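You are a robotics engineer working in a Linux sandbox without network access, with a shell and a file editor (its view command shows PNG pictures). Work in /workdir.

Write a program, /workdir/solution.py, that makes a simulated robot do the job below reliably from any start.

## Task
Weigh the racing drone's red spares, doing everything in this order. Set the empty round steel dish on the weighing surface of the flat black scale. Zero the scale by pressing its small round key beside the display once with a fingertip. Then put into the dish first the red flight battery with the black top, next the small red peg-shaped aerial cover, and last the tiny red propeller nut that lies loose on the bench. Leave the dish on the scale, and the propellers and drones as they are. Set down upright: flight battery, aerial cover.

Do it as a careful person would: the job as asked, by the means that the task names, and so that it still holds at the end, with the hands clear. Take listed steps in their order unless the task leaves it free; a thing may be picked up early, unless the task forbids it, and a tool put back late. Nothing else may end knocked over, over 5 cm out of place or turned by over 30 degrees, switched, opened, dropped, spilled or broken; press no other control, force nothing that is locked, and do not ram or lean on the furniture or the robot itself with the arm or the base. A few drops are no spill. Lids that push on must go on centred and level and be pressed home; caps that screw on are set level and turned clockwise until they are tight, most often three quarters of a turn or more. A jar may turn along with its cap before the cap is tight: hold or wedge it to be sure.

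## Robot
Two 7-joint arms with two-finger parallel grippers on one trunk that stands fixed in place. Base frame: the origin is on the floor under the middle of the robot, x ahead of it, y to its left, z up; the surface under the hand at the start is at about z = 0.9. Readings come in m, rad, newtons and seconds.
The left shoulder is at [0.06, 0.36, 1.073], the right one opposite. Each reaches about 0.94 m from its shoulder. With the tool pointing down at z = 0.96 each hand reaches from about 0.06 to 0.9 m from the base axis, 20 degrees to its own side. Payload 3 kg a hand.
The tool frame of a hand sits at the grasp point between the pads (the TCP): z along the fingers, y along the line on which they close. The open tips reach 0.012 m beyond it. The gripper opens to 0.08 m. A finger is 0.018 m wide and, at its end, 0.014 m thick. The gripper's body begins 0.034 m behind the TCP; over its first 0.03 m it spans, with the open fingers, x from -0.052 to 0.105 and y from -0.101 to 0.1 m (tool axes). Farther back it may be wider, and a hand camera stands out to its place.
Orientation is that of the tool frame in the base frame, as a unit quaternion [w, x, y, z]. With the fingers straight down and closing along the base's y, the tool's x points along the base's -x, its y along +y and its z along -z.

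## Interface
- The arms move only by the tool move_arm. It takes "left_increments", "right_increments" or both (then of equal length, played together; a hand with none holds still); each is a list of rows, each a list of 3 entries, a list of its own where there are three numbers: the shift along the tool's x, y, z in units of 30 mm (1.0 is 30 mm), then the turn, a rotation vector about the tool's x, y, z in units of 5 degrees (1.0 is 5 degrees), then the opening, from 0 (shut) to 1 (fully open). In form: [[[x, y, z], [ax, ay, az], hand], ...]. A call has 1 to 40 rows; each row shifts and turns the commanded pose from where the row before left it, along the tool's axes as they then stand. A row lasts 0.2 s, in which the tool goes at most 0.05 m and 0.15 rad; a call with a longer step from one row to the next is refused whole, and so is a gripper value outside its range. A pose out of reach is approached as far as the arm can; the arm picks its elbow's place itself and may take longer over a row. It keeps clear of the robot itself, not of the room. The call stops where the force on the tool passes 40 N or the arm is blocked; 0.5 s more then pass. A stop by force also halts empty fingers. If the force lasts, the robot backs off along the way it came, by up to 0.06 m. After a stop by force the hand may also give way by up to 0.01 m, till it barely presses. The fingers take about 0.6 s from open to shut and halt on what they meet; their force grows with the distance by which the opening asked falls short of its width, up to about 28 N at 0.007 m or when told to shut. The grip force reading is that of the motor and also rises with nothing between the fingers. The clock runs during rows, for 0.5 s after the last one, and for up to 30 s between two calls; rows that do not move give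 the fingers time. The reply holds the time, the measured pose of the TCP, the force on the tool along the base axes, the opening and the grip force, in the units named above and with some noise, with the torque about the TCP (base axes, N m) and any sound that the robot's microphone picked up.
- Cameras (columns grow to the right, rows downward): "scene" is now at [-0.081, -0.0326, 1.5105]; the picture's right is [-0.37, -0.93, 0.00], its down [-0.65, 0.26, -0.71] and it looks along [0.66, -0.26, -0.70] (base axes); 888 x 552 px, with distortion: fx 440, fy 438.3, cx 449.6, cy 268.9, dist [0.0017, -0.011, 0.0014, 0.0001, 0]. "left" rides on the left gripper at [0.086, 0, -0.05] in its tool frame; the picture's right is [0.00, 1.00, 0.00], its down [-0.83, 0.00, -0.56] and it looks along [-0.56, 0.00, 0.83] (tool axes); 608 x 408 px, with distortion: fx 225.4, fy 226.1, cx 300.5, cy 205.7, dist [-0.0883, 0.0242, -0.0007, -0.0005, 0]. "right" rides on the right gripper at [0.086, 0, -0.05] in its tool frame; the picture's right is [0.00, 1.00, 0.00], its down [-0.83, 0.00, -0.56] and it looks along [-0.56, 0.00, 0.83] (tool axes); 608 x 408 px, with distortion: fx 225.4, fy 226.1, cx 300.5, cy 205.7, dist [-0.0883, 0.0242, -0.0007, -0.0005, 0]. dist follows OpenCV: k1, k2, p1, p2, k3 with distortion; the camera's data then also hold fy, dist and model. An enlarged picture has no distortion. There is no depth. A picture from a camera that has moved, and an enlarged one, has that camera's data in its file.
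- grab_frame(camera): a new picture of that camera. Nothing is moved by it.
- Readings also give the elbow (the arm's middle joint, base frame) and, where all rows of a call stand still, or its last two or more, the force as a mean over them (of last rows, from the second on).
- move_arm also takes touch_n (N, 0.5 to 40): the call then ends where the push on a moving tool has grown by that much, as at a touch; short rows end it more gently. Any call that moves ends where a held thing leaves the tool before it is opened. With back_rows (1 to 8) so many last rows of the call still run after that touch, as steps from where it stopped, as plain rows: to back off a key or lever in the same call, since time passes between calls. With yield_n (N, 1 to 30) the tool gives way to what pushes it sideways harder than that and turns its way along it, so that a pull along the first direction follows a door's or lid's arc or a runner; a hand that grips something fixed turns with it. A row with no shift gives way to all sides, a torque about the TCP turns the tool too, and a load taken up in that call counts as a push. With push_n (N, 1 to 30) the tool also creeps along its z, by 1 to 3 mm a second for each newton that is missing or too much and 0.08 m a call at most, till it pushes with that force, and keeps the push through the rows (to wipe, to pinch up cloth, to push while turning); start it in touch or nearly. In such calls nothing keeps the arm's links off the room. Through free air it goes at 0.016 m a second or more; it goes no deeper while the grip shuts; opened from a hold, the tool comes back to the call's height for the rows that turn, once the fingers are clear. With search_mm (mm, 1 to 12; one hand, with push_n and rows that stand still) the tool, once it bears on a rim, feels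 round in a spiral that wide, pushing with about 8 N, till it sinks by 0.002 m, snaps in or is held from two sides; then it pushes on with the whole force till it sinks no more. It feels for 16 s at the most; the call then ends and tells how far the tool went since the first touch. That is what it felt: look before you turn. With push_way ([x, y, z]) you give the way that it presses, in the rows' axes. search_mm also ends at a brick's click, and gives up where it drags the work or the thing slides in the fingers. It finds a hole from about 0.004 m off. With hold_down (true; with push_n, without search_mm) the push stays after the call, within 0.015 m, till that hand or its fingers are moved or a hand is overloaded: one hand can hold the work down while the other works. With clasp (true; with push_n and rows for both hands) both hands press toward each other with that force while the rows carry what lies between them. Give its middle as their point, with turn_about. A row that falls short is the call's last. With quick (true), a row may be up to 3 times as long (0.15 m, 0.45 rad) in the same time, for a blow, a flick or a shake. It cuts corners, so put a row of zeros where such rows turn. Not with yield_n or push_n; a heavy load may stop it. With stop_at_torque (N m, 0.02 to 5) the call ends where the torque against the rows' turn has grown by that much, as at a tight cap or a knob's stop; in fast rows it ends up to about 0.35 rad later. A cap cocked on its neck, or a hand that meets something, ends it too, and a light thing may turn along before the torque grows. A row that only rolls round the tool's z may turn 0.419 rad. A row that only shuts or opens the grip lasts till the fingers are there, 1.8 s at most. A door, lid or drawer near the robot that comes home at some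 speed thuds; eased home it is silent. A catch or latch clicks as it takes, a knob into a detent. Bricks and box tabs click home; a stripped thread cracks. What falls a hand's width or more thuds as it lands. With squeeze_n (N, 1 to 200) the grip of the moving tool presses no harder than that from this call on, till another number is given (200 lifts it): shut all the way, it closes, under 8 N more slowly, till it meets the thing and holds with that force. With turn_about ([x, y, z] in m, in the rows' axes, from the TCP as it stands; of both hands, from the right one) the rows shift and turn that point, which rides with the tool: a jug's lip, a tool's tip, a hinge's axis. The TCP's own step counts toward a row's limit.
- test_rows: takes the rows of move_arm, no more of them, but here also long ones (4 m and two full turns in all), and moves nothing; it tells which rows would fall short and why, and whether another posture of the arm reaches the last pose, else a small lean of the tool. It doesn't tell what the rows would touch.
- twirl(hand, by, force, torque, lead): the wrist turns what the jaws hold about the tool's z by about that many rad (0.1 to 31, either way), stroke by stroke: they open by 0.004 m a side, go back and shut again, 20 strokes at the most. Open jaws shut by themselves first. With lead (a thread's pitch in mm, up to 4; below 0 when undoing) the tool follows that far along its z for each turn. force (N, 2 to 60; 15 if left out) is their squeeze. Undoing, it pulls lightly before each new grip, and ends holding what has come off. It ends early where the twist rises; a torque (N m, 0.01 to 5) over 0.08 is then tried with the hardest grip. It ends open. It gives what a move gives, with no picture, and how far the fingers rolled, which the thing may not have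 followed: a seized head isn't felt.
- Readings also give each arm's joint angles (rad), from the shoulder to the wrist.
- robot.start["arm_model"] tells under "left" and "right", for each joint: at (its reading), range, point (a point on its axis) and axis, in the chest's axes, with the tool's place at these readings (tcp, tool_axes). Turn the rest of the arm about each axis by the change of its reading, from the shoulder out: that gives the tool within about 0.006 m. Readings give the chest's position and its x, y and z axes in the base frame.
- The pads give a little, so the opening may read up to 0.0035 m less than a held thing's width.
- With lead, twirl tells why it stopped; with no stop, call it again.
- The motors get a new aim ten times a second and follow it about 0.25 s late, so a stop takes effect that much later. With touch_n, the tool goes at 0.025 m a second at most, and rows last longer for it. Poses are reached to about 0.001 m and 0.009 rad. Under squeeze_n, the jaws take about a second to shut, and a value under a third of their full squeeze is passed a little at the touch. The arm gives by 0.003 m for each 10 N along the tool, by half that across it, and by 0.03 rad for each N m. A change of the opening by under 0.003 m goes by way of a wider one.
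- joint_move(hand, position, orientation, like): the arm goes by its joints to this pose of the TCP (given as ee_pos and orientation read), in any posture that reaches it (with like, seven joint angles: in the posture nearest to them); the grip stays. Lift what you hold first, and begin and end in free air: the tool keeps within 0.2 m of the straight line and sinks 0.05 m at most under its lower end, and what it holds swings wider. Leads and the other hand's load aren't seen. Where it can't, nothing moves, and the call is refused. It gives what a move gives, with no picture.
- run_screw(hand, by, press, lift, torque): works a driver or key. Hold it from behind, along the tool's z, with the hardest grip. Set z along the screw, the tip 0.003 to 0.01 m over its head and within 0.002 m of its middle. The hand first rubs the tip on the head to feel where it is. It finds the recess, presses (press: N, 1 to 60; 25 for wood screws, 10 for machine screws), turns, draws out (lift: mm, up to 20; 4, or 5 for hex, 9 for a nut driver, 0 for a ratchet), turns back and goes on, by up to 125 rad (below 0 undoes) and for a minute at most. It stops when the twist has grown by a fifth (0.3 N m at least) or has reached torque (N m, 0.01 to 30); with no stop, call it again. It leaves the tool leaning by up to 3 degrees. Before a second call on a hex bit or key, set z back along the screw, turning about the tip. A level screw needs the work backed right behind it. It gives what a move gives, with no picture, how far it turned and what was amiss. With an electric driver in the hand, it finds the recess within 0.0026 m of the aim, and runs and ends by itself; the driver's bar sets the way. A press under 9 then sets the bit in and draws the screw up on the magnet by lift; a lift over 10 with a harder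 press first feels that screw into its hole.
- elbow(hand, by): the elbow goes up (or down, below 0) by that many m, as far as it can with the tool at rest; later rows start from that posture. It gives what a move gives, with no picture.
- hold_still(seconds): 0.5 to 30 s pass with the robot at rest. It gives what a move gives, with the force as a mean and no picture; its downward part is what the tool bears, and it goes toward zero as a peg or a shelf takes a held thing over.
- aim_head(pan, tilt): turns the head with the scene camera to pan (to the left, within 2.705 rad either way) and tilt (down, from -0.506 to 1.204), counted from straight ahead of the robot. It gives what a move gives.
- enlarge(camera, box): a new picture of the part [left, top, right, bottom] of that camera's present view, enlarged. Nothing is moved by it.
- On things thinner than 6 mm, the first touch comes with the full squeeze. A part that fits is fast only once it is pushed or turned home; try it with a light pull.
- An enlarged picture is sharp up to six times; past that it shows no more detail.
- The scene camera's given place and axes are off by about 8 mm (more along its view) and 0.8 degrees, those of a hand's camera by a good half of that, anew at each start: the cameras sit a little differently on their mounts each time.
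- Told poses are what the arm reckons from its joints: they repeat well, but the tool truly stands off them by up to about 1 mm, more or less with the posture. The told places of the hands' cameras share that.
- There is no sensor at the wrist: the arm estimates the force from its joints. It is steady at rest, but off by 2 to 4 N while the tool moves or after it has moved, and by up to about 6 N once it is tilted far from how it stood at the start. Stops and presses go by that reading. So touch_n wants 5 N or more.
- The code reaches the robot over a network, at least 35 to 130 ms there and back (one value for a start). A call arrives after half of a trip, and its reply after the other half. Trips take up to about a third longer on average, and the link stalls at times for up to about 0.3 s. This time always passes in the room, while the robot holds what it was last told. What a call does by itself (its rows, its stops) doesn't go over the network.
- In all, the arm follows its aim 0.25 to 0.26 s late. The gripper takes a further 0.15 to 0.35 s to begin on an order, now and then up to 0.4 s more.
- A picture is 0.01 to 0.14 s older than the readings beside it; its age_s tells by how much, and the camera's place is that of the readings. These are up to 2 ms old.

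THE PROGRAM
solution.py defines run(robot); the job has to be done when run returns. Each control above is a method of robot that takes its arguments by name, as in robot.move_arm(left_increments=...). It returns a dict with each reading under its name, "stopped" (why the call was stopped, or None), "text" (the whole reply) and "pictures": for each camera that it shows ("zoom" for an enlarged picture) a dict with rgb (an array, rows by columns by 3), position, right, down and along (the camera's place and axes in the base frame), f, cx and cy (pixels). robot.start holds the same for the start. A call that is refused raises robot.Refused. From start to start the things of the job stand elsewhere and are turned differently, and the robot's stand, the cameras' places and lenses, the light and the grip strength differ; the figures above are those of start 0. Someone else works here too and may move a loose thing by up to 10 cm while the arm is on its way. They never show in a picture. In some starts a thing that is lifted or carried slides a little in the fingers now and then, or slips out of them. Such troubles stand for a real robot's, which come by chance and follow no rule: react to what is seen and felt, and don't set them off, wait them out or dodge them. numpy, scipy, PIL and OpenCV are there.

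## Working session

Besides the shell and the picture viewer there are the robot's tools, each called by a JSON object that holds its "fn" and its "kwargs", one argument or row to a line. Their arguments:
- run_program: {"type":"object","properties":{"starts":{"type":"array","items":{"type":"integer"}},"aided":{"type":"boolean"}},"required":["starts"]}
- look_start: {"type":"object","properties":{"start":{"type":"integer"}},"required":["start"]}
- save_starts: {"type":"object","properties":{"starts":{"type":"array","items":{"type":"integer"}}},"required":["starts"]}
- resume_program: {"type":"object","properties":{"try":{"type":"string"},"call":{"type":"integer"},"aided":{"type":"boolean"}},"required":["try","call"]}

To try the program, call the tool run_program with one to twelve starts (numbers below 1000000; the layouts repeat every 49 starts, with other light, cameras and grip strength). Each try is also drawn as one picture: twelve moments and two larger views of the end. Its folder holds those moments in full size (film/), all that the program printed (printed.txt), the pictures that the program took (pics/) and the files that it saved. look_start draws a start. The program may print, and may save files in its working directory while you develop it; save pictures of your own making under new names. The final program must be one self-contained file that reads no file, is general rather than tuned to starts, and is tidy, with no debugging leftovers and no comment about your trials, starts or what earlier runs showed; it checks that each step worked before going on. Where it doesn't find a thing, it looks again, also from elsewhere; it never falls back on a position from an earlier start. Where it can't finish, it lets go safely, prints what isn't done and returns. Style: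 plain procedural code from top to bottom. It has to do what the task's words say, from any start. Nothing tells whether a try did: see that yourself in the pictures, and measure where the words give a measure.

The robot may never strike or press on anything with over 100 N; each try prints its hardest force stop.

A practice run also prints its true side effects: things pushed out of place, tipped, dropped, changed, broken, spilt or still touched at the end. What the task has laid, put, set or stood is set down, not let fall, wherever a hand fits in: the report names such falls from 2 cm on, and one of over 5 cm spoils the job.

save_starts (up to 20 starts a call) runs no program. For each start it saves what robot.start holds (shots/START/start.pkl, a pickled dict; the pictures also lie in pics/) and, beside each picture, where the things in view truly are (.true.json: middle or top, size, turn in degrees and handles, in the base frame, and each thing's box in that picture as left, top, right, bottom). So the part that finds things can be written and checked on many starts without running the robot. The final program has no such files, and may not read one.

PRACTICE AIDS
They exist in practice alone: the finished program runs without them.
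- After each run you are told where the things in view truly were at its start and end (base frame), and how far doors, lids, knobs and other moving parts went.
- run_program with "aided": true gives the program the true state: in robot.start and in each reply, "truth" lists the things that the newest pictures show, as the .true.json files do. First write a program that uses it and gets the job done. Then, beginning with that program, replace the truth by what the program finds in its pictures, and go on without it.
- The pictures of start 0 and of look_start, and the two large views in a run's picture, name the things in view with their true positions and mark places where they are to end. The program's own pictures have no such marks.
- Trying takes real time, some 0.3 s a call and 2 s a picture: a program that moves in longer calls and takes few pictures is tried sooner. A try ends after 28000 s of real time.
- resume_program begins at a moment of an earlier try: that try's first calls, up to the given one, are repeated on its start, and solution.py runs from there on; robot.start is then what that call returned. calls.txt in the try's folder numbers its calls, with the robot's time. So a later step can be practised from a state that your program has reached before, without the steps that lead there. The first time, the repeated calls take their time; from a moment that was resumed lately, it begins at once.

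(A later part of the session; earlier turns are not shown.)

{"fn": "run_program", "kwargs": {
  "starts": [15,29,36,37,38,40,41,42,43,61],
  "aided": true
}}

```text
start 15: the program ran to its end; ended at 567 s after 384 calls; force stops 0; side effects: none; picture: runs/038_start15/film.png
truly, at the start (base frame, m): steel parts dish middle [0.47, -0.22, 0.921], turned -90.0 degrees; kitchen scale pan top [0.432, 0.06, 0.918], turned 90.0 degrees; kitchen scale tare button middle [0.524, 0.109, 0.919], slid to -0.0 (shut 0.0, open 0.002); flight battery middle [0.616, -0.175, 0.939], turned -89.0 degrees; dish top [0.47, -0.22, 0.914], turned -90.0 degrees; aerial cover middle [0.927, 0.024, 0.914], turned -90.0 degrees; propeller nut middle [0.477, -0.076, 0.903], turned -90.0 degrees; propeller nut middle [0.521, 0.202, 1.072], turned -90.0 degrees; research drone rear right motor middle [0.521, 0.202, 1.054], turned to -0.0 degrees (shut 0.0, open 360.0); propeller nut middle [0.599, -0.325, 0.993], turned -90.0 degrees; large clockwise propeller middle [0.617, -0.333, 0.986], turned -22.0 degrees; survey drone front left motor middle [0.599, -0.325, 0.976], turned to 0.0 degrees (shut 0.0, open 360.0); propeller nut middle [0.389, -0.342, 0.993], turned -90.0 degrees; propeller nut middle [0.755, 0.302, 1.07], turned -90.0 degrees; large anticlockwise propeller middle [0.372, -0.353, 0.986], turned -150.0 degrees; second research drone front right motor middle [0.755, 0.302, 1.052], turned to -0.0 degrees (shut 0.0, open 360.0)
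truly, at the end (base frame, m): steel parts dish middle [0.433, 0.059, 0.939], turned -58.0 degrees; kitchen scale pan top [0.432, 0.06, 0.918], turned 90.0 degrees; kitchen scale tare button middle [0.524, 0.109, 0.919], slid to -0.0 (shut 0.0, open 0.002); flight battery middle [0.435, 0.093, 0.971], turned -59.0 degrees; dish top [0.433, 0.059, 0.932], turned -58.0 degrees; aerial cover middle [0.443, 0.025, 0.946], turned -104.0 degrees; propeller nut middle [0.404, 0.033, 0.935], turned -37.0 degrees; propeller nut middle [0.48, 0.512, 1.072], turned -90.0 degrees; research drone front left motor middle [0.48, 0.512, 1.054], turned to -0.0 degrees (shut 0.0, open 360.0); usb plug middle [0.398, 0.452, 1.019], turned -122.0 degrees; propeller nut middle [0.35, 0.283, 1.072], turned -90.0 degrees; usb plug middle [0.375, 0.436, 1.017], turned -122.0 degrees; usb plug middle [0.362, 0.419, 1.016], turned -122.0 degrees; research drone front right motor middle [0.35, 0.283, 1.054], turned to -0.3 degrees (shut 0.0, open 360.0); usb cable middle [0.359, 0.459, 0.997]; usb cable middle [0.337, 0.395, 1.006]
truly, parts that move: kitchen scale tare button slides from 0 (shut) to 2 (open) mm: -0 at the start, -0 to 1.5 on the way, -0 at the end; research drone rear right motor turns from 0 (shut) to 360 (open) degrees: -0 at the start, -0 to -0 on the way, -0 at the end; survey drone front left motor turns from 0 (shut) to 360 (open) degrees: 0 at the start, 0 to 0 on the way, 0 at the end; second research drone front right motor turns from 0 (shut) to 360 (open) degrees: -0 at the start, -0 to -0 on the way, -0 at the end; survey drone front right motor turns from 0 (shut) to 360 (open) degrees: 0 at the start, 0 to 0 on the way, 0 at the end; research drone front left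 motor turns from 0 (shut) to 360 (open) degrees: -0 at the start, -0 to -0 on the way, -0 at the end; research drone front right motor turns from 0 (shut) to 360 (open) degrees: -0 at the start, -0.3 to -0 on the way, -0.3 at the end; research drone rear left motor turns from 0 (shut) to 360 (open) degrees: -0 at the start, -0 to -0 on the way, -0 at the end
The cover slipped from the fingers.
The battery slipped from the fingers.
The nut slipped from the fingers.

start 29: the program ran to its end; ended at 360 s after 223 calls; force stops 0; side effects: none; picture: runs/038_start29/film.png
truly, at the start (base frame, m): steel parts dish middle [0.37, -0.22, 0.921], turned -90.0 degrees; kitchen scale pan top [0.332, 0.06, 0.918], turned 90.0 degrees; kitchen scale tare button middle [0.424, 0.109, 0.919], slid to -0.0 (shut 0.0, open 0.002); flight battery middle [0.498, -0.233, 0.939], turned -1.0 degrees; dish top [0.37, -0.22, 0.914], turned -90.0 degrees; aerial cover middle [0.827, 0.024, 0.914], turned -90.0 degrees; propeller nut middle [0.382, -0.102, 0.903], turned 7.0 degrees; propeller nut middle [0.414, 0.199, 1.072], turned -92.0 degrees; research drone rear right motor middle [0.414, 0.199, 1.054], turned to -0.0 degrees (shut 0.0, open 360.0); propeller nut middle [0.499, -0.325, 0.993], turned -90.0 degrees; large clockwise propeller middle [0.517, -0.333, 0.986], turned -22.0 degrees; survey drone front left motor middle [0.499, -0.325, 0.976], turned to 0.0 degrees (shut 0.0, open 360.0); propeller nut middle [0.655, 0.302, 1.07], turned -90.0 degrees; propeller nut middle [0.813, -0.208, 0.936], turned -90.0 degrees; sensor frame middle [0.715, -0.593, 0.953], turned -90.0 degrees; second research drone front right motor middle [0.655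, 0.302, 1.052], turned to -0.0 degrees (shut 0.0, open 360.0)
truly, at the end (base frame, m): steel parts dish middle [0.329, 0.059, 0.939], turned -46.0 degrees; kitchen scale pan top [0.332, 0.06, 0.918], turned 90.0 degrees; kitchen scale tare button middle [0.424, 0.109, 0.919], slid to -0.0 (shut 0.0, open 0.002); flight battery middle [0.301, 0.078, 0.971], turned 39.0 degrees; dish top [0.329, 0.059, 0.932], turned -46.0 degrees; aerial cover middle [0.359, 0.08, 0.946], turned 130.0 degrees; propeller nut middle [0.34, 0.024, 0.935], turned 31.0 degrees; propeller nut middle [0.383, 0.511, 1.072], turned -92.0 degrees; research drone front left motor middle [0.383, 0.511, 1.054], turned to 0.0 degrees (shut 0.0, open 360.0); propeller nut middle [0.544, 0.415, 1.072], turned -92.0 degrees; research drone rear left motor middle [0.544, 0.415, 1.054], turned to -0.0 degrees (shut 0.0, open 360.0); usb plug middle [0.298, 0.453, 1.019], turned -124.0 degrees; research drone middle [0.396, 0.355, 1.032], turned -92.0 degrees; usb cable middle [0.317, 0.474, 1.004]; usb plug middle [0.276, 0.438, 1.017], turned -123.0 degrees; usb plug middle [0.262, 0.422, 1.016], turned -124.0 degrees
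truly, parts that move: kitchen scale tare button slides from 0 (shut) to 2 (open) mm: -0 at the start, -0 to 1.6 on the way, -0 at the end; research drone rear right motor turns from 0 (shut) to 360 (open) degrees: -0 at the start, -0 to -0 on the way, -0 at the end; survey drone front left motor turns from 0 (shut) to 360 (open) degrees: 0 at the start, 0 to 0 on the way, 0 at the end; second research drone front right motor turns from 0 (shut) to 360 (open) degrees: -0 at the start, -0 to -0 on the way, -0 at the end; research drone rear left motor turns from 0 (shut) to 360 (open) degrees: -0 at the start, -0 to -0 on the way, -0 at the end; far racing drone rear right motor turns from 0 (shut) to 360 (open) degrees: -0 at the start, -0 to -0 on the way, -0 at the end; research drone front left motor turns from 0 (shut) to 360 (open) degrees: 0 at the start, 0 to 0 on the way, 0 at the end; research drone front right motor turns from 0 (shut) to 360 (open) degrees: -0 at the start, -0 to -0 on the way, -0 at the end

start 36: the program ran to its end; ended at 340 s after 239 calls; force stops 0; side effects: none; picture: runs/038_start36/film.png
truly, at the start (base frame, m): steel parts dish middle [0.42, -0.22, 0.921], turned -90.0 degrees; kitchen scale pan top [0.382, 0.06, 0.918], turned 90.0 degrees; kitchen scale tare button middle [0.474, 0.109, 0.919], slid to -0.0 (shut 0.0, open 0.002); flight battery middle [0.565, -0.217, 0.939], turned -120.0 degrees; dish top [0.42, -0.22, 0.914], turned -90.0 degrees; aerial cover middle [0.877, 0.024, 0.914], turned -90.0 degrees; propeller nut middle [0.427, -0.076, 0.903], turned -90.0 degrees; propeller nut middle [0.471, 0.202, 1.072], turned -90.0 degrees; propeller nut middle [0.549, -0.325, 0.993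], turned -90.0 degrees; large clockwise propeller middle [0.567, -0.333, 0.986], turned -22.0 degrees; research drone rear right motor middle [0.471, 0.202, 1.054], turned to -0.0 degrees (shut 0.0, open 360.0); survey drone front left motor middle [0.549, -0.325, 0.976], turned to 0.0 degrees (shut 0.0, open 360.0); survey drone middle [0.461, -0.478, 1.004], turned -90.0 degrees; propeller nut middle [0.339, -0.342, 0.993], turned -90.0 degrees; large anticlockwise propeller middle [0.322, -0.353, 0.986], turned -150.0 degrees; survey drone front right motor middle [0.339, -0.342, 0.976], turned to 0.0 degrees (shut 0.0, open 360.0)
truly, at the end (base frame, m): steel parts dish middle [0.38, 0.058, 0.939], turned -68.0 degrees; kitchen scale pan top [0.382, 0.06, 0.918], turned 90.0 degrees; kitchen scale tare button middle [0.474, 0.109, 0.919], slid to -0.0 (shut 0.0, open 0.002); flight battery middle [0.358, 0.073, 0.971], turned -83.0 degrees; dish top [0.38, 0.058, 0.932], turned -68.0 degrees; aerial cover middle [0.417, 0.05, 0.946], turned 60.0 degrees; propeller nut middle [0.391, 0.023, 0.935], turned -71.0 degrees; propeller nut middle [0.43, 0.512, 1.072], turned -90.0 degrees; research drone front left motor middle [0.43, 0.512, 1.054], turned to -0.0 degrees (shut 0.0, open 360.0); usb plug middle [0.348, 0.452, 1.019], turned -122.0 degrees; usb plug middle [0.325, 0.436, 1.017], turned -122.0 degrees; research drone rear left motor middle [0.595, 0.422, 1.054], turned to -0.0 degrees (shut 0.0, open 360.0); propeller nut middle [0.3, 0.283, 1.072], turned -90.0 degrees; usb plug middle [0.312, 0.419, 1.016], turned -122.0 degrees; research drone middle [0.448, 0.357, 1.032], turned -90.0 degrees; research drone front right motor middle [0.3, 0.283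, 1.054], turned to -0.0 degrees (shut 0.0, open 360.0)
truly, parts that move: kitchen scale tare button slides from 0 (shut) to 2 (open) mm: -0 at the start, -0 to 1.4 on the way, -0 at the end; research drone rear right motor turns from 0 (shut) to 360 (open) degrees: -0 at the start, -0 to -0 on the way, -0 at the end; survey drone front left motor turns from 0 (shut) to 360 (open) degrees: 0 at the start, 0 to 0 on the way, 0 at the end; survey drone front right motor turns from 0 (shut) to 360 (open) degrees: 0 at the start, 0 to 0 on the way, 0 at the end; research drone front left motor turns from 0 (shut) to 360 (open) degrees: -0 at the start, -0 to -0 on the way, -0 at the end; research drone rear left motor turns from 0 (shut) to 360 (open) degrees: -0 at the start, -0 to -0 on the way, -0 at the end; research drone front right motor turns from 0 (shut) to 360 (open) degrees: -0 at the start, -0 to -0 on the way, -0 at the end; second research drone front right motor turns from 0 (shut) to 360 (open) degrees: -0 at the start, -0 to -0 on the way, -0 at the end

start 37: the program ran to its end; ended at 425 s after 268 calls; force stops 0; side effects: none; picture: runs/038_start37/film.png
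truly, at the start (base frame, m): steel parts dish middle [0.416, -0.131, 0.921], turned 85.0 degrees; kitchen scale pan top [0.432, 0.11, 0.918], turned 90.0 degrees; kitchen scale tare button middle [0.524, 0.158, 0.919], slid to -0.0 (shut 0.0, open 0.002); flight battery middle [0.643, -0.186, 0.939], turned -32.0 degrees; dish top [0.416, -0.131, 0.914], turned 85.0 degrees; aerial cover middle [0.927, 0.073, 0.914], turned -90.0 degrees; propeller nut middle [0.477, -0.026, 0.903], turned -90.0 degrees; propeller nut middle [0.521, 0.251, 1.072], turned -90.0 degrees; research drone rear right motor middle [0.521, 0.251, 1.054], turned to -0.0 degrees (shut 0.0, open 360.0); propeller nut middle [0.598, -0.275, 0.993], turned -90.0 degrees; large clockwise propeller middle [0.616, -0.283, 0.986], turned -22.0 degrees; survey drone front left motor middle [0.598, -0.275, 0.976], turned to 0.0 degrees (shut 0.0, open 360.0); propeller nut middle [0.755, 0.352, 1.07], turned -90.0 degrees; second research drone front right motor middle [0.755, 0.352, 1.052], turned to -0.0 degrees (shut 0.0, open 360.0); propeller nut middle [0.389, -0.293, 0.993], turned -90.0 degrees; large anticlockwise propeller middle [0.372, -0.303, 0.986], turned -150.0 degrees
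truly, at the end (base frame, m): steel parts dish middle [0.43, 0.108, 0.939], turned 96.0 degrees; kitchen scale pan top [0.432, 0.11, 0.918], turned 90.0 degrees; kitchen scale tare button middle [0.524, 0.158, 0.919], slid to -0.0 (shut 0.0, open 0.002); flight battery middle [0.402, 0.124, 0.971], turned 11.0 degrees; dish top [0.43, 0.108, 0.932], turned 96.0 degrees; aerial cover middle [0.467, 0.105, 0.946], turned -43.0 degrees; propeller nut middle [0.429, 0.067, 0.935], turned -97.0 degrees; propeller nut middle [0.48, 0.562, 1.072], turned -90.0 degrees; propeller nut middle [0.35, 0.333, 1.072], turned -90.0 degrees; research drone front left motor middle [0.48, 0.562, 1.054], turned to -0.0 degrees (shut 0.0, open 360.0); research drone front right motor middle [0.35, 0.333, 1.054], turned to -0.0 degrees (shut 0.0, open 360.0); usb plug middle [0.398, 0.502, 1.019], turned -122.0 degrees; usb plug middle [0.375, 0.486, 1.017], turned -122.0 degrees; usb plug middle [0.362, 0.469, 1.016], turned -122.0 degrees; usb cable middle [0.337, 0.445, 1.006]; research drone middle [0.499, 0.407, 1.032], turned -90.0 degrees
truly, parts that move: kitchen scale tare button slides from 0 (shut) to 2 (open) mm: -0 at the start, -0 to 1.5 on the way, -0 at the end; research drone rear right motor turns from 0 (shut) to 360 (open) degrees: -0 at the start, -0 to -0 on the way, -0 at the end; survey drone front left motor turns from 0 (shut) to 360 (open) degrees: 0 at the start, 0 to 0 on the way, 0 at the end; second research drone front right motor turns from 0 (shut) to 360 (open) degrees: -0 at the start, -0 to -0 on the way, -0 at the end; survey drone front right motor turns from 0 (shut) to 360 (open) degrees: 0 at the start, 0 to 0 on the way, 0 at the end; research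 drone front right motor turns from 0 (shut) to 360 (open) degrees: -0 at the start, -0 to -0 on the way, -0 at the end; research drone rear left motor turns from 0 (shut) to 360 (open) degrees: -0 at the start, -0 to -0 on the way, -0 at the end; research drone front left motor turns from 0 (shut) to 360 (open) degrees: -0 at the start, -0 to -0 on the way, -0 at the end

start 38: the program ran to its end; ended at 424 s after 276 calls; force stops 0; side effects: none; picture: runs/038_start38/film.png
truly, at the start (base frame, m): steel parts dish middle [0.47, -0.17, 0.921], turned -90.0 degrees; kitchen scale pan top [0.432, 0.11, 0.918], turned 90.0 degrees; kitchen scale tare button middle [0.524, 0.158, 0.919], slid to -0.0 (shut 0.0, open 0.002); flight battery middle [0.613, -0.2, 0.939], turned -66.0 degrees; dish top [0.47, -0.17, 0.914], turned -90.0 degrees; aerial cover middle [0.927, 0.073, 0.914], turned -90.0 degrees; propeller nut middle [0.477, -0.026, 0.903], turned -90.0 degrees; propeller nut middle [0.521, 0.251, 1.072], turned -90.0 degrees; research drone rear right motor middle [0.521, 0.251, 1.054], turned to -0.0 degrees (shut 0.0, open 360.0); propeller nut middle [0.389, -0.293, 0.993], turned -90.0 degrees; large anticlockwise propeller middle [0.372, -0.303, 0.986], turned -150.0 degrees; propeller nut middle [0.598, -0.275, 0.993], turned -90.0 degrees; large clockwise propeller middle [0.616, -0.283, 0.986], turned -22.0 degrees; survey drone front right motor middle [0.389, -0.293, 0.976], turned to 0.0 degrees (shut 0.0, open 360.0); survey drone front left motor middle [0.598, -0.275, 0.976], turned to 0.0 degrees (shut 0.0, open 360.0); kitchen scale middle [0.45, 0.11, 0.909], turned 90.0 degrees
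truly, at the end (base frame, m): steel parts dish middle [0.434, 0.108, 0.939], turned -74.0 degrees; kitchen scale pan top [0.432, 0.11, 0.918], turned 90.0 degrees; kitchen scale tare button middle [0.524, 0.158, 0.919], slid to -0.0 (shut 0.0, open 0.002); flight battery middle [0.407, 0.123, 0.971], turned -55.0 degrees; dish top [0.434, 0.108, 0.932], turned -74.0 degrees; aerial cover middle [0.465, 0.089, 0.946], turned -77.0 degrees; propeller nut middle [0.434, 0.068, 0.935], turned -151.0 degrees; research drone front left motor middle [0.48, 0.562, 1.054], turned to -0.0 degrees (shut 0.0, open 360.0); research drone front right motor middle [0.35, 0.333, 1.054], turned to -0.0 degrees (shut 0.0, open 360.0); research drone middle [0.499, 0.407, 1.032], turned -90.0 degrees; propeller nut middle [0.521, 0.251, 1.072], turned -90.0 degrees; research drone rear right motor middle [0.521, 0.251, 1.054], turned to -0.0 degrees (shut 0.0, open 360.0); propeller nut middle [0.398, -0.562, 0.993], turned -90.0 degrees; research drone rear left motor middle [0.645, 0.472, 1.054], turned to -0.0 degrees (shut 0.0, open 360.0); large clockwise propeller middle [0.414, -0.55, 0.986], turned 40.0 degrees; survey drone middle [0.511, -0.429, 1.004], turned -90.0 degrees
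truly, parts that move: kitchen scale tare button slides from 0 (shut) to 2 (open) mm: -0 at the start, -0 to 1.5 on the way, -0 at the end; research drone rear right motor turns from 0 (shut) to 360 (open) degrees: -0 at the start, -0 to -0 on the way, -0 at the end; survey drone front right motor turns from 0 (shut) to 360 (open) degrees: 0 at the start, 0 to 0 on the way, 0 at the end; survey drone front left motor turns from 0 (shut) to 360 (open) degrees: 0 at the start, 0 to 0 on the way, 0 at the end; research drone front left motor turns from 0 (shut) to 360 (open) degrees: -0 at the start, -0 to -0 on the way, -0 at the end; research drone front right motor turns from 0 (shut) to 360 (open) degrees: -0 at the start, -0 to -0 on the way, -0 at the end; research drone rear left motor turns from 0 (shut) to 360 (open) degrees: -0 at the start, -0 to -0 on the way, -0 at the end; second research drone front right motor turns from 0 (shut) to 360 (open) degrees: -0 at the start, -0 to -0 on the way, -0 at the end

start 40: the program ran to its end; ended at 703 s after 414 calls; force stops 0; side effects: survey quad was pushed out of place; picture: runs/038_start40/film.png
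truly, at the start (base frame, m): steel parts dish middle [0.372, -0.209, 0.921], turned -11.0 degrees; kitchen scale pan top [0.382, 0.06, 0.918], turned 90.0 degrees; kitchen scale tare button middle [0.474, 0.109, 0.919], slid to -0.0 (shut 0.0, open 0.002); flight battery middle [0.61, -0.185, 0.939], turned 68.0 degrees; dish top [0.372, -0.209, 0.914], turned -11.0 degrees; aerial cover middle [0.877, 0.024, 0.914], turned -90.0 degrees; propeller nut middle [0.427, -0.076, 0.903], turned -90.0 degrees; propeller nut middle [0.471, 0.202, 1.072], turned -90.0 degrees; research drone rear right motor middle [0.471, 0.202, 1.054], turned to -0.0 degrees (shut 0.0, open 360.0); propeller nut middle [0.3, 0.283, 1.072], turned -90.0 degrees; research drone front right motor middle [0.3, 0.283, 1.054], turned to -0.0 degrees (shut 0.0, open 360.0); propeller nut middle [0.549, -0.325, 0.993], turned -90.0 degrees; large clockwise propeller middle [0.567, -0.333, 0.986], turned -22.0 degrees; research drone middle [0.448, 0.357, 1.032], turned -90.0 degrees; survey drone front left motor middle [0.549, -0.325, 0.976], turned to 0.0 degrees (shut 0.0, open 360.0); second research drone front right motor middle [0.705, 0.302, 1.052], turned to -0.0 degrees (shut 0.0, open 360.0)
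truly, at the end (base frame, m): steel parts dish middle [0.383, 0.06, 0.939], turned 11.0 degrees; kitchen scale pan top [0.382, 0.06, 0.918], turned 90.0 degrees; kitchen scale tare button middle [0.474, 0.109, 0.919], slid to -0.0 (shut 0.0, open 0.002); flight battery middle [0.352, 0.079, 0.971], turned 20.0 degrees; dish top [0.383, 0.06, 0.932], turned 11.0 degrees; aerial cover middle [0.417, 0.053, 0.946], turned 64.0 degrees; propeller nut middle [0.39, 0.027, 0.935], turned -93.0 degrees; propeller nut middle [0.43, 0.512, 1.072], turned -90.0 degrees; research drone front left motor middle [0.43, 0.512, 1.054], turned to -0.0 degrees (shut 0.0, open 360.0); usb plug middle [0.348, 0.452, 1.019], turned -122.0 degrees; usb plug middle [0.325, 0.436, 1.017], turned -122.0 degrees; research drone rear left motor middle [0.595, 0.422, 1.054], turned to -0.0 degrees (shut 0.0, open 360.0); propeller nut middle [0.3, 0.283, 1.072], turned -90.0 degrees; usb plug middle [0.312, 0.419, 1.016], turned -122.0 degrees; research drone middle [0.448, 0.357, 1.032], turned -90.0 degrees; research drone front right motor middle [0.3, 0.283, 1.054], turned to -0.0 degrees (shut 0.0, open 360.0)
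truly, parts that move: kitchen scale tare button slides from 0 (shut) to 2 (open) mm: -0 at the start, -0 to 1.5 on the way, -0 at the end; research drone rear right motor turns from 0 (shut) to 360 (open) degrees: -0 at the start, -0 to -0 on the way, -0 at the end; research drone front right motor turns from 0 (shut) to 360 (open) degrees: -0 at the start, -0 to -0 on the way, -0 at the end; survey drone front left motor turns from 0 (shut) to 360 (open) degrees: 0 at the start, -22.1 to 31.3 on the way, 31.3 at the end; second research drone front right motor turns from 0 (shut) to 360 (open) degrees: -0 at the start, -0 to -0 on the way, -0 at the end; research drone front left motor turns from 0 (shut) to 360 (open) degrees: -0 at the start, -0 to -0 on the way, -0 at the end; research drone rear left motor turns from 0 (shut) to 360 (open) degrees: -0 at the start, -0 to -0 on the way, -0 at the end; far racing drone front left motor turns from 0 (shut) to 360 (open) degrees: -0 at the start, -0 to -0 on the way, -0 at the end
The battery slipped from the fingers.

start 41: the program ran to its end; ended at 342 s after 223 calls; force stops 0; side effects: none; picture: runs/038_start41/film.png
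truly, at the start (base frame, m): steel parts dish middle [0.37, -0.22, 0.921], turned -90.0 degrees; kitchen scale pan top [0.332, 0.06, 0.918], turned 90.0 degrees; kitchen scale tare button middle [0.424, 0.109, 0.919], slid to -0.0 (shut 0.0, open 0.002); flight battery middle [0.567, -0.191, 0.939], turned -22.0 degrees; dish top [0.37, -0.22, 0.914], turned -90.0 degrees; aerial cover middle [0.827, 0.024, 0.914], turned -90.0 degrees; propeller nut middle [0.377, -0.076, 0.903], turned -90.0 degrees; propeller nut middle [0.417, 0.197, 1.072], turned -91.0 degrees; research drone rear right motor middle [0.417, 0.197, 1.054], turned to -0.0 degrees (shut 0.0, open 360.0); propeller nut middle [0.655, 0.302, 1.07], turned -90.0 degrees; second research drone front right motor middle [0.655, 0.302, 1.052], turned to -0.0 degrees (shut 0.0, open 360.0); large clockwise propeller middle [0.517, -0.333, 0.986], turned -22.0 degrees; survey drone front left motor middle [0.499, -0.325, 0.976], turned to 0.0 degrees (shut 0.0, open 360.0); propeller nut middle [0.545, 0.414, 1.072], turned -91.0 degrees; research drone rear left motor middle [0.545, 0.414, 1.054], turned to 0.0 degrees (shut 0.0, open 360.0); propeller nut middle [0.813, -0.208, 0.936], turned -90.0 degrees
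truly, at the end (base frame, m): steel parts dish middle [0.335, 0.063, 0.939], turned -56.0 degrees; kitchen scale pan top [0.332, 0.06, 0.918], turned 90.0 degrees; kitchen scale tare button middle [0.424, 0.109, 0.919], slid to -0.0 (shut 0.0, open 0.002); flight battery middle [0.316, 0.088, 0.971], turned 18.0 degrees; dish top [0.335, 0.063, 0.932], turned -56.0 degrees; aerial cover middle [0.362, 0.069, 0.946], turned 18.0 degrees; propeller nut middle [0.331, 0.031, 0.935], turned -173.0 degrees; propeller nut middle [0.383, 0.509, 1.072], turned -91.0 degrees; research drone front left motor middle [0.383, 0.509, 1.054], turned to -0.0 degrees (shut 0.0, open 360.0); propeller nut middle [0.545, 0.414, 1.072], turned -91.0 degrees; research drone rear left motor middle [0.545, 0.414, 1.054], turned to 0.0 degrees (shut 0.0, open 360.0); usb plug middle [0.299, 0.451, 1.019], turned -123.0 degrees; research drone middle [0.398, 0.353, 1.032], turned -91.0 degrees; usb plug middle [0.277, 0.435, 1.017], turned -123.0 degrees; usb plug middle [0.263, 0.419, 1.016], turned -123.0 degrees; propeller nut middle [0.248, 0.282, 1.072], turned -91.0 degrees
truly, parts that move: kitchen scale tare button slides from 0 (shut) to 2 (open) mm: -0 at the start, -0 to 1.6 on the way, -0 at the end; research drone rear right motor turns from 0 (shut) to 360 (open) degrees: -0 at the start, -0 to -0 on the way, -0 at the end; second research drone front right motor turns from 0 (shut) to 360 (open) degrees: -0 at the start, -0 to -0 on the way, -0 at the end; survey drone front left motor turns from 0 (shut) to 360 (open) degrees: 0 at the start, 0 to 0 on the way, 0 at the end; research drone rear left motor turns from 0 (shut) to 360 (open) degrees: 0 at the start, 0 to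 0 on the way, 0 at the end; far racing drone rear right motor turns from 0 (shut) to 360 (open) degrees: -0 at the start, -0 to -0 on the way, -0 at the end; far racing drone front right motor turns from 0 (shut) to 360 (open) degrees: -0 at the start, -0 to -0 on the way, -0 at the end; research drone front left motor turns from 0 (shut) to 360 (open) degrees: -0 at the start, -0 to -0 on the way, -0 at the end
Not done: the cover is not seen in its place.

start 42: the program ran to its end; ended at 392 s after 250 calls; force stops 0; side effects: none; picture: runs/038_start42/film.png
truly, at the start (base frame, m): steel parts dish middle [0.42, -0.22, 0.921], turned -90.0 degrees; kitchen scale pan top [0.382, 0.06, 0.918], turned 90.0 degrees; kitchen scale tare button middle [0.474, 0.108, 0.919], slid to -0.0 (shut 0.0, open 0.002); flight battery middle [0.567, -0.181, 0.939], turned 148.0 degrees; dish top [0.42, -0.22, 0.914], turned -90.0 degrees; aerial cover middle [0.877, 0.023, 0.914], turned -90.0 degrees; propeller nut middle [0.427, -0.076, 0.903], turned -90.0 degrees; propeller nut middle [0.471, 0.201, 1.072], turned -90.0 degrees; research drone rear right motor middle [0.471, 0.201, 1.054], turned to -0.0 degrees (shut 0.0, open 360.0); propeller nut middle [0.548, -0.325, 0.993], turned -90.0 degrees; large clockwise propeller middle [0.566, -0.333, 0.986], turned -22.0 degrees; survey drone front left motor middle [0.548, -0.325, 0.976], turned to 0.0 degrees (shut 0.0, open 360.0); propeller nut middle [0.3, 0.283, 1.072], turned -90.0 degrees; research drone front right motor middle [0.3, 0.283, 1.054], turned to -0.0 degrees (shut 0.0, open 360.0); survey drone middle [0.461, -0.479, 1.004], turned -90.0 degrees; kitchen scale middle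 [0.4, 0.06, 0.909], turned 90.0 degrees
truly, at the end (base frame, m): steel parts dish middle [0.384, 0.061, 0.939], turned -57.0 degrees; kitchen scale pan top [0.382, 0.06, 0.918], turned 90.0 degrees; kitchen scale tare button middle [0.474, 0.108, 0.919], slid to -0.0 (shut 0.0, open 0.002); flight battery middle [0.36, 0.083, 0.971], turned -171.0 degrees; dish top [0.384, 0.061, 0.932], turned -57.0 degrees; aerial cover middle [0.413, 0.044, 0.946], turned 49.0 degrees; propeller nut middle [0.381, 0.025, 0.935], turned -128.0 degrees; propeller nut middle [0.43, 0.512, 1.072], turned -90.0 degrees; research drone front left motor middle [0.43, 0.512, 1.054], turned to -0.0 degrees (shut 0.0, open 360.0); usb plug middle [0.348, 0.452, 1.019], turned -122.0 degrees; usb plug middle [0.325, 0.436, 1.017], turned -122.0 degrees; research drone rear left motor middle [0.595, 0.422, 1.054], turned to -0.0 degrees (shut 0.0, open 360.0); propeller nut middle [0.3, 0.283, 1.072], turned -90.0 degrees; usb plug middle [0.312, 0.419, 1.016], turned -122.0 degrees; research drone middle [0.449, 0.357, 1.032], turned -90.0 degrees; research drone front right motor middle [0.3, 0.283, 1.054], turned to -0.0 degrees (shut 0.0, open 360.0)
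truly, parts that move: kitchen scale tare button slides from 0 (shut) to 2 (open) mm: -0 at the start, -0 to 1.4 on the way, -0 at the end; research drone rear right motor turns from 0 (shut) to 360 (open) degrees: -0 at the start, -0 to -0 on the way, -0 at the end; survey drone front left motor turns from 0 (shut) to 360 (open) degrees: 0 at the start, 0 to 0 on the way, 0 at the end; research drone front right motor turns from 0 (shut) to 360 (open) degrees: -0 at the start, -0 to -0 on the way, -0 at the end; research drone front left motor turns from 0 (shut) to 360 (open) degrees: -0 at the start, -0 to -0 on the way, -0 at the end; research drone rear left motor turns from 0 (shut) to 360 (open) degrees: -0 at the start, -0 to -0 on the way, -0 at the end; second research drone front right motor turns from 0 (shut) to 360 (open) degrees: -0 at the start, -0 to -0 on the way, -0 at the end; far racing drone front left motor turns from 0 (shut) to 360 (open) degrees: -0 at the start, -0 to -0 on the way, -0 at the end
The battery slipped from the fingers.

start 43: the program ran to its end; ended at 489 s after 290 calls; force stops 0; side effects: none; picture: runs/038_start43/film.png
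truly, at the start (base frame, m): steel parts dish middle [0.445, -0.161, 0.921], turned -174.0 degrees; kitchen scale pan top [0.432, 0.11, 0.918], turned 90.0 degrees; kitchen scale tare button middle [0.524, 0.159, 0.919], slid to -0.0 (shut 0.0, open 0.002); flight battery middle [0.652, -0.191, 0.939], turned 157.0 degrees; dish top [0.445, -0.161, 0.914], turned -174.0 degrees; aerial cover middle [0.927, 0.074, 0.914], turned -90.0 degrees; propeller nut middle [0.477, -0.026, 0.903], turned -90.0 degrees; propeller nut middle [0.521, 0.252, 1.072], turned -90.0 degrees; research drone rear right motor middle [0.521, 0.252, 1.054], turned to -0.0 degrees (shut 0.0, open 360.0); propeller nut middle [0.599, -0.275, 0.993], turned -90.0 degrees; large clockwise propeller middle [0.617, -0.283, 0.986], turned -22.0 degrees; survey drone front left motor middle [0.599, -0.275, 0.976], turned to 0.0 degrees (shut 0.0, open 360.0); propeller nut middle [0.755, 0.352, 1.07], turned -90.0 degrees; propeller nut middle [0.35, 0.333, 1.072], turned -90.0 degrees; second research drone front right motor middle [0.755, 0.352, 1.052], turned to -0.0 degrees (shut 0.0, open 360.0); research drone middle [0.498, 0.407, 1.032], turned -90.0 degrees
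truly, at the end (base frame, m): steel parts dish middle [0.431, 0.111, 0.939], turned -142.0 degrees; kitchen scale pan top [0.432, 0.11, 0.918], turned 90.0 degrees; kitchen scale tare button middle [0.524, 0.159, 0.919], slid to -0.0 (shut 0.0, open 0.002); flight battery middle [0.402, 0.125, 0.971], turned -159.0 degrees; dish top [0.431, 0.111, 0.932], turned -142.0 degrees; aerial cover middle [0.463, 0.103, 0.946], turned -105.0 degrees; propeller nut middle [0.438, 0.074, 0.935], turned -109.0 degrees; propeller nut middle [0.48, 0.562, 1.072], turned -90.0 degrees; propeller nut middle [0.35, 0.333, 1.072], turned -90.0 degrees; research drone front left motor middle [0.48, 0.562, 1.054], turned to -0.0 degrees (shut 0.0, open 360.0); research drone front right motor middle [0.35, 0.333, 1.054], turned to -0.0 degrees (shut 0.0, open 360.0); usb plug middle [0.398, 0.502, 1.019], turned -122.0 degrees; usb plug middle [0.375, 0.486, 1.017], turned -122.0 degrees; usb plug middle [0.362, 0.469, 1.016], turned -122.0 degrees; usb cable middle [0.337, 0.445, 1.006]; research drone middle [0.498, 0.407, 1.032], turned -90.0 degrees
truly, parts that move: kitchen scale tare button slides from 0 (shut) to 2 (open) mm: -0 at the start, -0 to 1.4 on the way, -0 at the end; research drone rear right motor turns from 0 (shut) to 360 (open) degrees: -0 at the start, -0 to -0 on the way, -0 at the end; survey drone front left motor turns from 0 (shut) to 360 (open) degrees: 0 at the start, 0 to 0 on the way, 0 at the end; second research drone front right motor turns from 0 (shut) to 360 (open) degrees: -0 at the start, -0 to -0 on the way, -0 at the end; research drone front left motor turns from 0 (shut) to 360 (open) degrees: -0 at the start, -0 to -0 on the way, -0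 at the end; research drone front right motor turns from 0 (shut) to 360 (open) degrees: -0 at the start, -0 to -0 on the way, -0 at the end; research drone rear left motor turns from 0 (shut) to 360 (open) degrees: -0 at the start, -0 to -0 on the way, -0 at the end; far racing drone front left motor turns from 0 (shut) to 360 (open) degrees: -0 at the start, -0 to -0 on the way, -0 at the end
The cover slipped from the fingers.
The cover slipped from the fingers.

start 61: the program ran to its end; ended at 403 s after 278 calls; force stops 0; side effects: none; picture: runs/038_start61/film.png
truly, at the start (base frame, m): steel parts dish middle [0.47, -0.22, 0.921], turned -90.0 degrees; kitchen scale pan top [0.432, 0.06, 0.918], turned 90.0 degrees; kitchen scale tare button middle [0.524, 0.109, 0.919], slid to -0.0 (shut 0.0, open 0.002); flight battery middle [0.598, -0.185, 0.939], turned -156.0 degrees; dish top [0.47, -0.22, 0.914], turned -90.0 degrees; aerial cover middle [0.927, 0.024, 0.914], turned -90.0 degrees; propeller nut middle [0.477, -0.076, 0.903], turned -90.0 degrees; propeller nut middle [0.521, 0.202, 1.072], turned -90.0 degrees; research drone rear right motor middle [0.521, 0.202, 1.054], turned to -0.0 degrees (shut 0.0, open 360.0); propeller nut middle [0.599, -0.325, 0.993], turned -90.0 degrees; large clockwise propeller middle [0.617, -0.333, 0.986], turned -22.0 degrees; survey drone front left motor middle [0.599, -0.325, 0.976], turned to 0.0 degrees (shut 0.0, open 360.0); propeller nut middle [0.755, 0.302, 1.07], turned -90.0 degrees; second research drone front right motor middle [0.755, 0.302, 1.052], turned to -0.0 degrees (shut 0.0, open 360.0); propeller nut middle [0.35, 0.283, 1.072], turned -90.0 degrees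; propeller nut middle [0.389, -0.342, 0.993], turned -90.0 degrees
truly, at the end (base frame, m): steel parts dish middle [0.434, 0.064, 0.939], turned -54.0 degrees; kitchen scale pan top [0.432, 0.06, 0.918], turned 90.0 degrees; kitchen scale tare button middle [0.524, 0.109, 0.919], slid to -0.0 (shut 0.0, open 0.002); flight battery middle [0.415, 0.086, 0.971], turned -117.0 degrees; dish top [0.434, 0.064, 0.932], turned -54.0 degrees; aerial cover middle [0.467, 0.048, 0.946], turned -41.0 degrees; propeller nut middle [0.428, 0.028, 0.935], turned -90.0 degrees; propeller nut middle [0.48, 0.512, 1.072], turned -90.0 degrees; research drone front left motor middle [0.48, 0.512, 1.054], turned to -0.0 degrees (shut 0.0, open 360.0); usb plug middle [0.398, 0.452, 1.019], turned -122.0 degrees; propeller nut middle [0.35, 0.283, 1.072], turned -90.0 degrees; usb plug middle [0.375, 0.436, 1.017], turned -122.0 degrees; usb plug middle [0.362, 0.419, 1.016], turned -122.0 degrees; research drone front right motor middle [0.35, 0.283, 1.054], turned to -0.0 degrees (shut 0.0, open 360.0); usb cable middle [0.359, 0.459, 0.997]; usb cable middle [0.337, 0.395, 1.006]
truly, parts that move: kitchen scale tare button slides from 0 (shut) to 2 (open) mm: -0 at the start, -0 to 2 on the way, -0 at the end; research drone rear right motor turns from 0 (shut) to 360 (open) degrees: -0 at the start, -0 to -0 on the way, -0 at the end; survey drone front left motor turns from 0 (shut) to 360 (open) degrees: 0 at the start, 0 to 0 on the way, 0 at the end; second research drone front right motor turns from 0 (shut) to 360 (open) degrees: -0 at the start, -0 to -0 on the way, -0 at the end; research drone front left motor turns from 0 (shut) to 360 (open) degrees: -0 at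 the start, -0 to -0 on the way, -0 at the end; survey drone front right motor turns from 0 (shut) to 360 (open) degrees: 0 at the start, 0 to 0 on the way, 0 at the end; research drone front right motor turns from 0 (shut) to 360 (open) degrees: -0 at the start, -0 to -0 on the way, -0 at the end; research drone rear left motor turns from 0 (shut) to 360 (open) degrees: -0 at the start, -0 to -0 on the way, -0 at the end
```

```bash
cd /workdir && ls runs | tail -12 && cat dev/sum.sh && wc -l src/* && dev/sum.sh runs/038_start41 | tail -40
```

```text
037_start32
037_start34
038_start15
038_start29
038_start36
038_start37
038_start38
038_start40
038_start41
038_start42
038_start43
038_start61
#!/bin/bash
for d in "$@"; do echo "== $d"; grep -E "${P:-False|FAILED|search|nudge|INJECT|pick [a-z]|on_bench|lower|REFUSED|cut_off|SHIFT|left the tool|blocked|limit|Trace|real|thud}" $d/log.txt | sed -E 's/ +/ /g; s/TRUE/T/; s/z\[0\. 0\. 1\.\]//; s/\(the readings.*//; s/; the commanded.*//' | cut -c1-170; done
  134 src/a_head.py
  359 src/b_pictures.py
  344 src/c_plan.py
  337 src/d_move.py
  298 src/e_job.py
   77 src/z_dev.py
 1549 total
== runs/038_start41
 104 cut_off -> False [0.77 0.77]
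 104 pick dish r [0.3436, -0.1559, 0.93] y-157 l0 b17 s0 [113 155 195 135 126 97 34 10]
 148 SHIFT steel parts dish [0.37, -0.22, 0.921] [0.372, -0.216, 0.921] 0
 157 lower [118 177 219 180 95 81 56 21]
 189 pick battery r [0.5669, -0.1927, 0.969] y73 l0 b0 s0 [118 174 160 144 135 102 36 52]
 213 lower [118 171 209 209 137 76 45 35]
 224 pick cover r [0.827, 0.024, 0.924] y23 l-18 b7 s38 [ 87 96 106 100 79 69 19 6]
 261 lower [118 175 191 174 135 65 12 6]
 272 pick nut l [0.3781, -0.0756, 0.9143] y-33 l9 b0 s0 [ 76 154 151 182 98 57 14 6]
 304 lower [ 87 151 180 160 151 43 7 3]
 313 SHIFT aerial cover [0.364, 0.039, 0.946] [0.362, 0.069, 0.946] 0
 342 real 548 cpu 56
```

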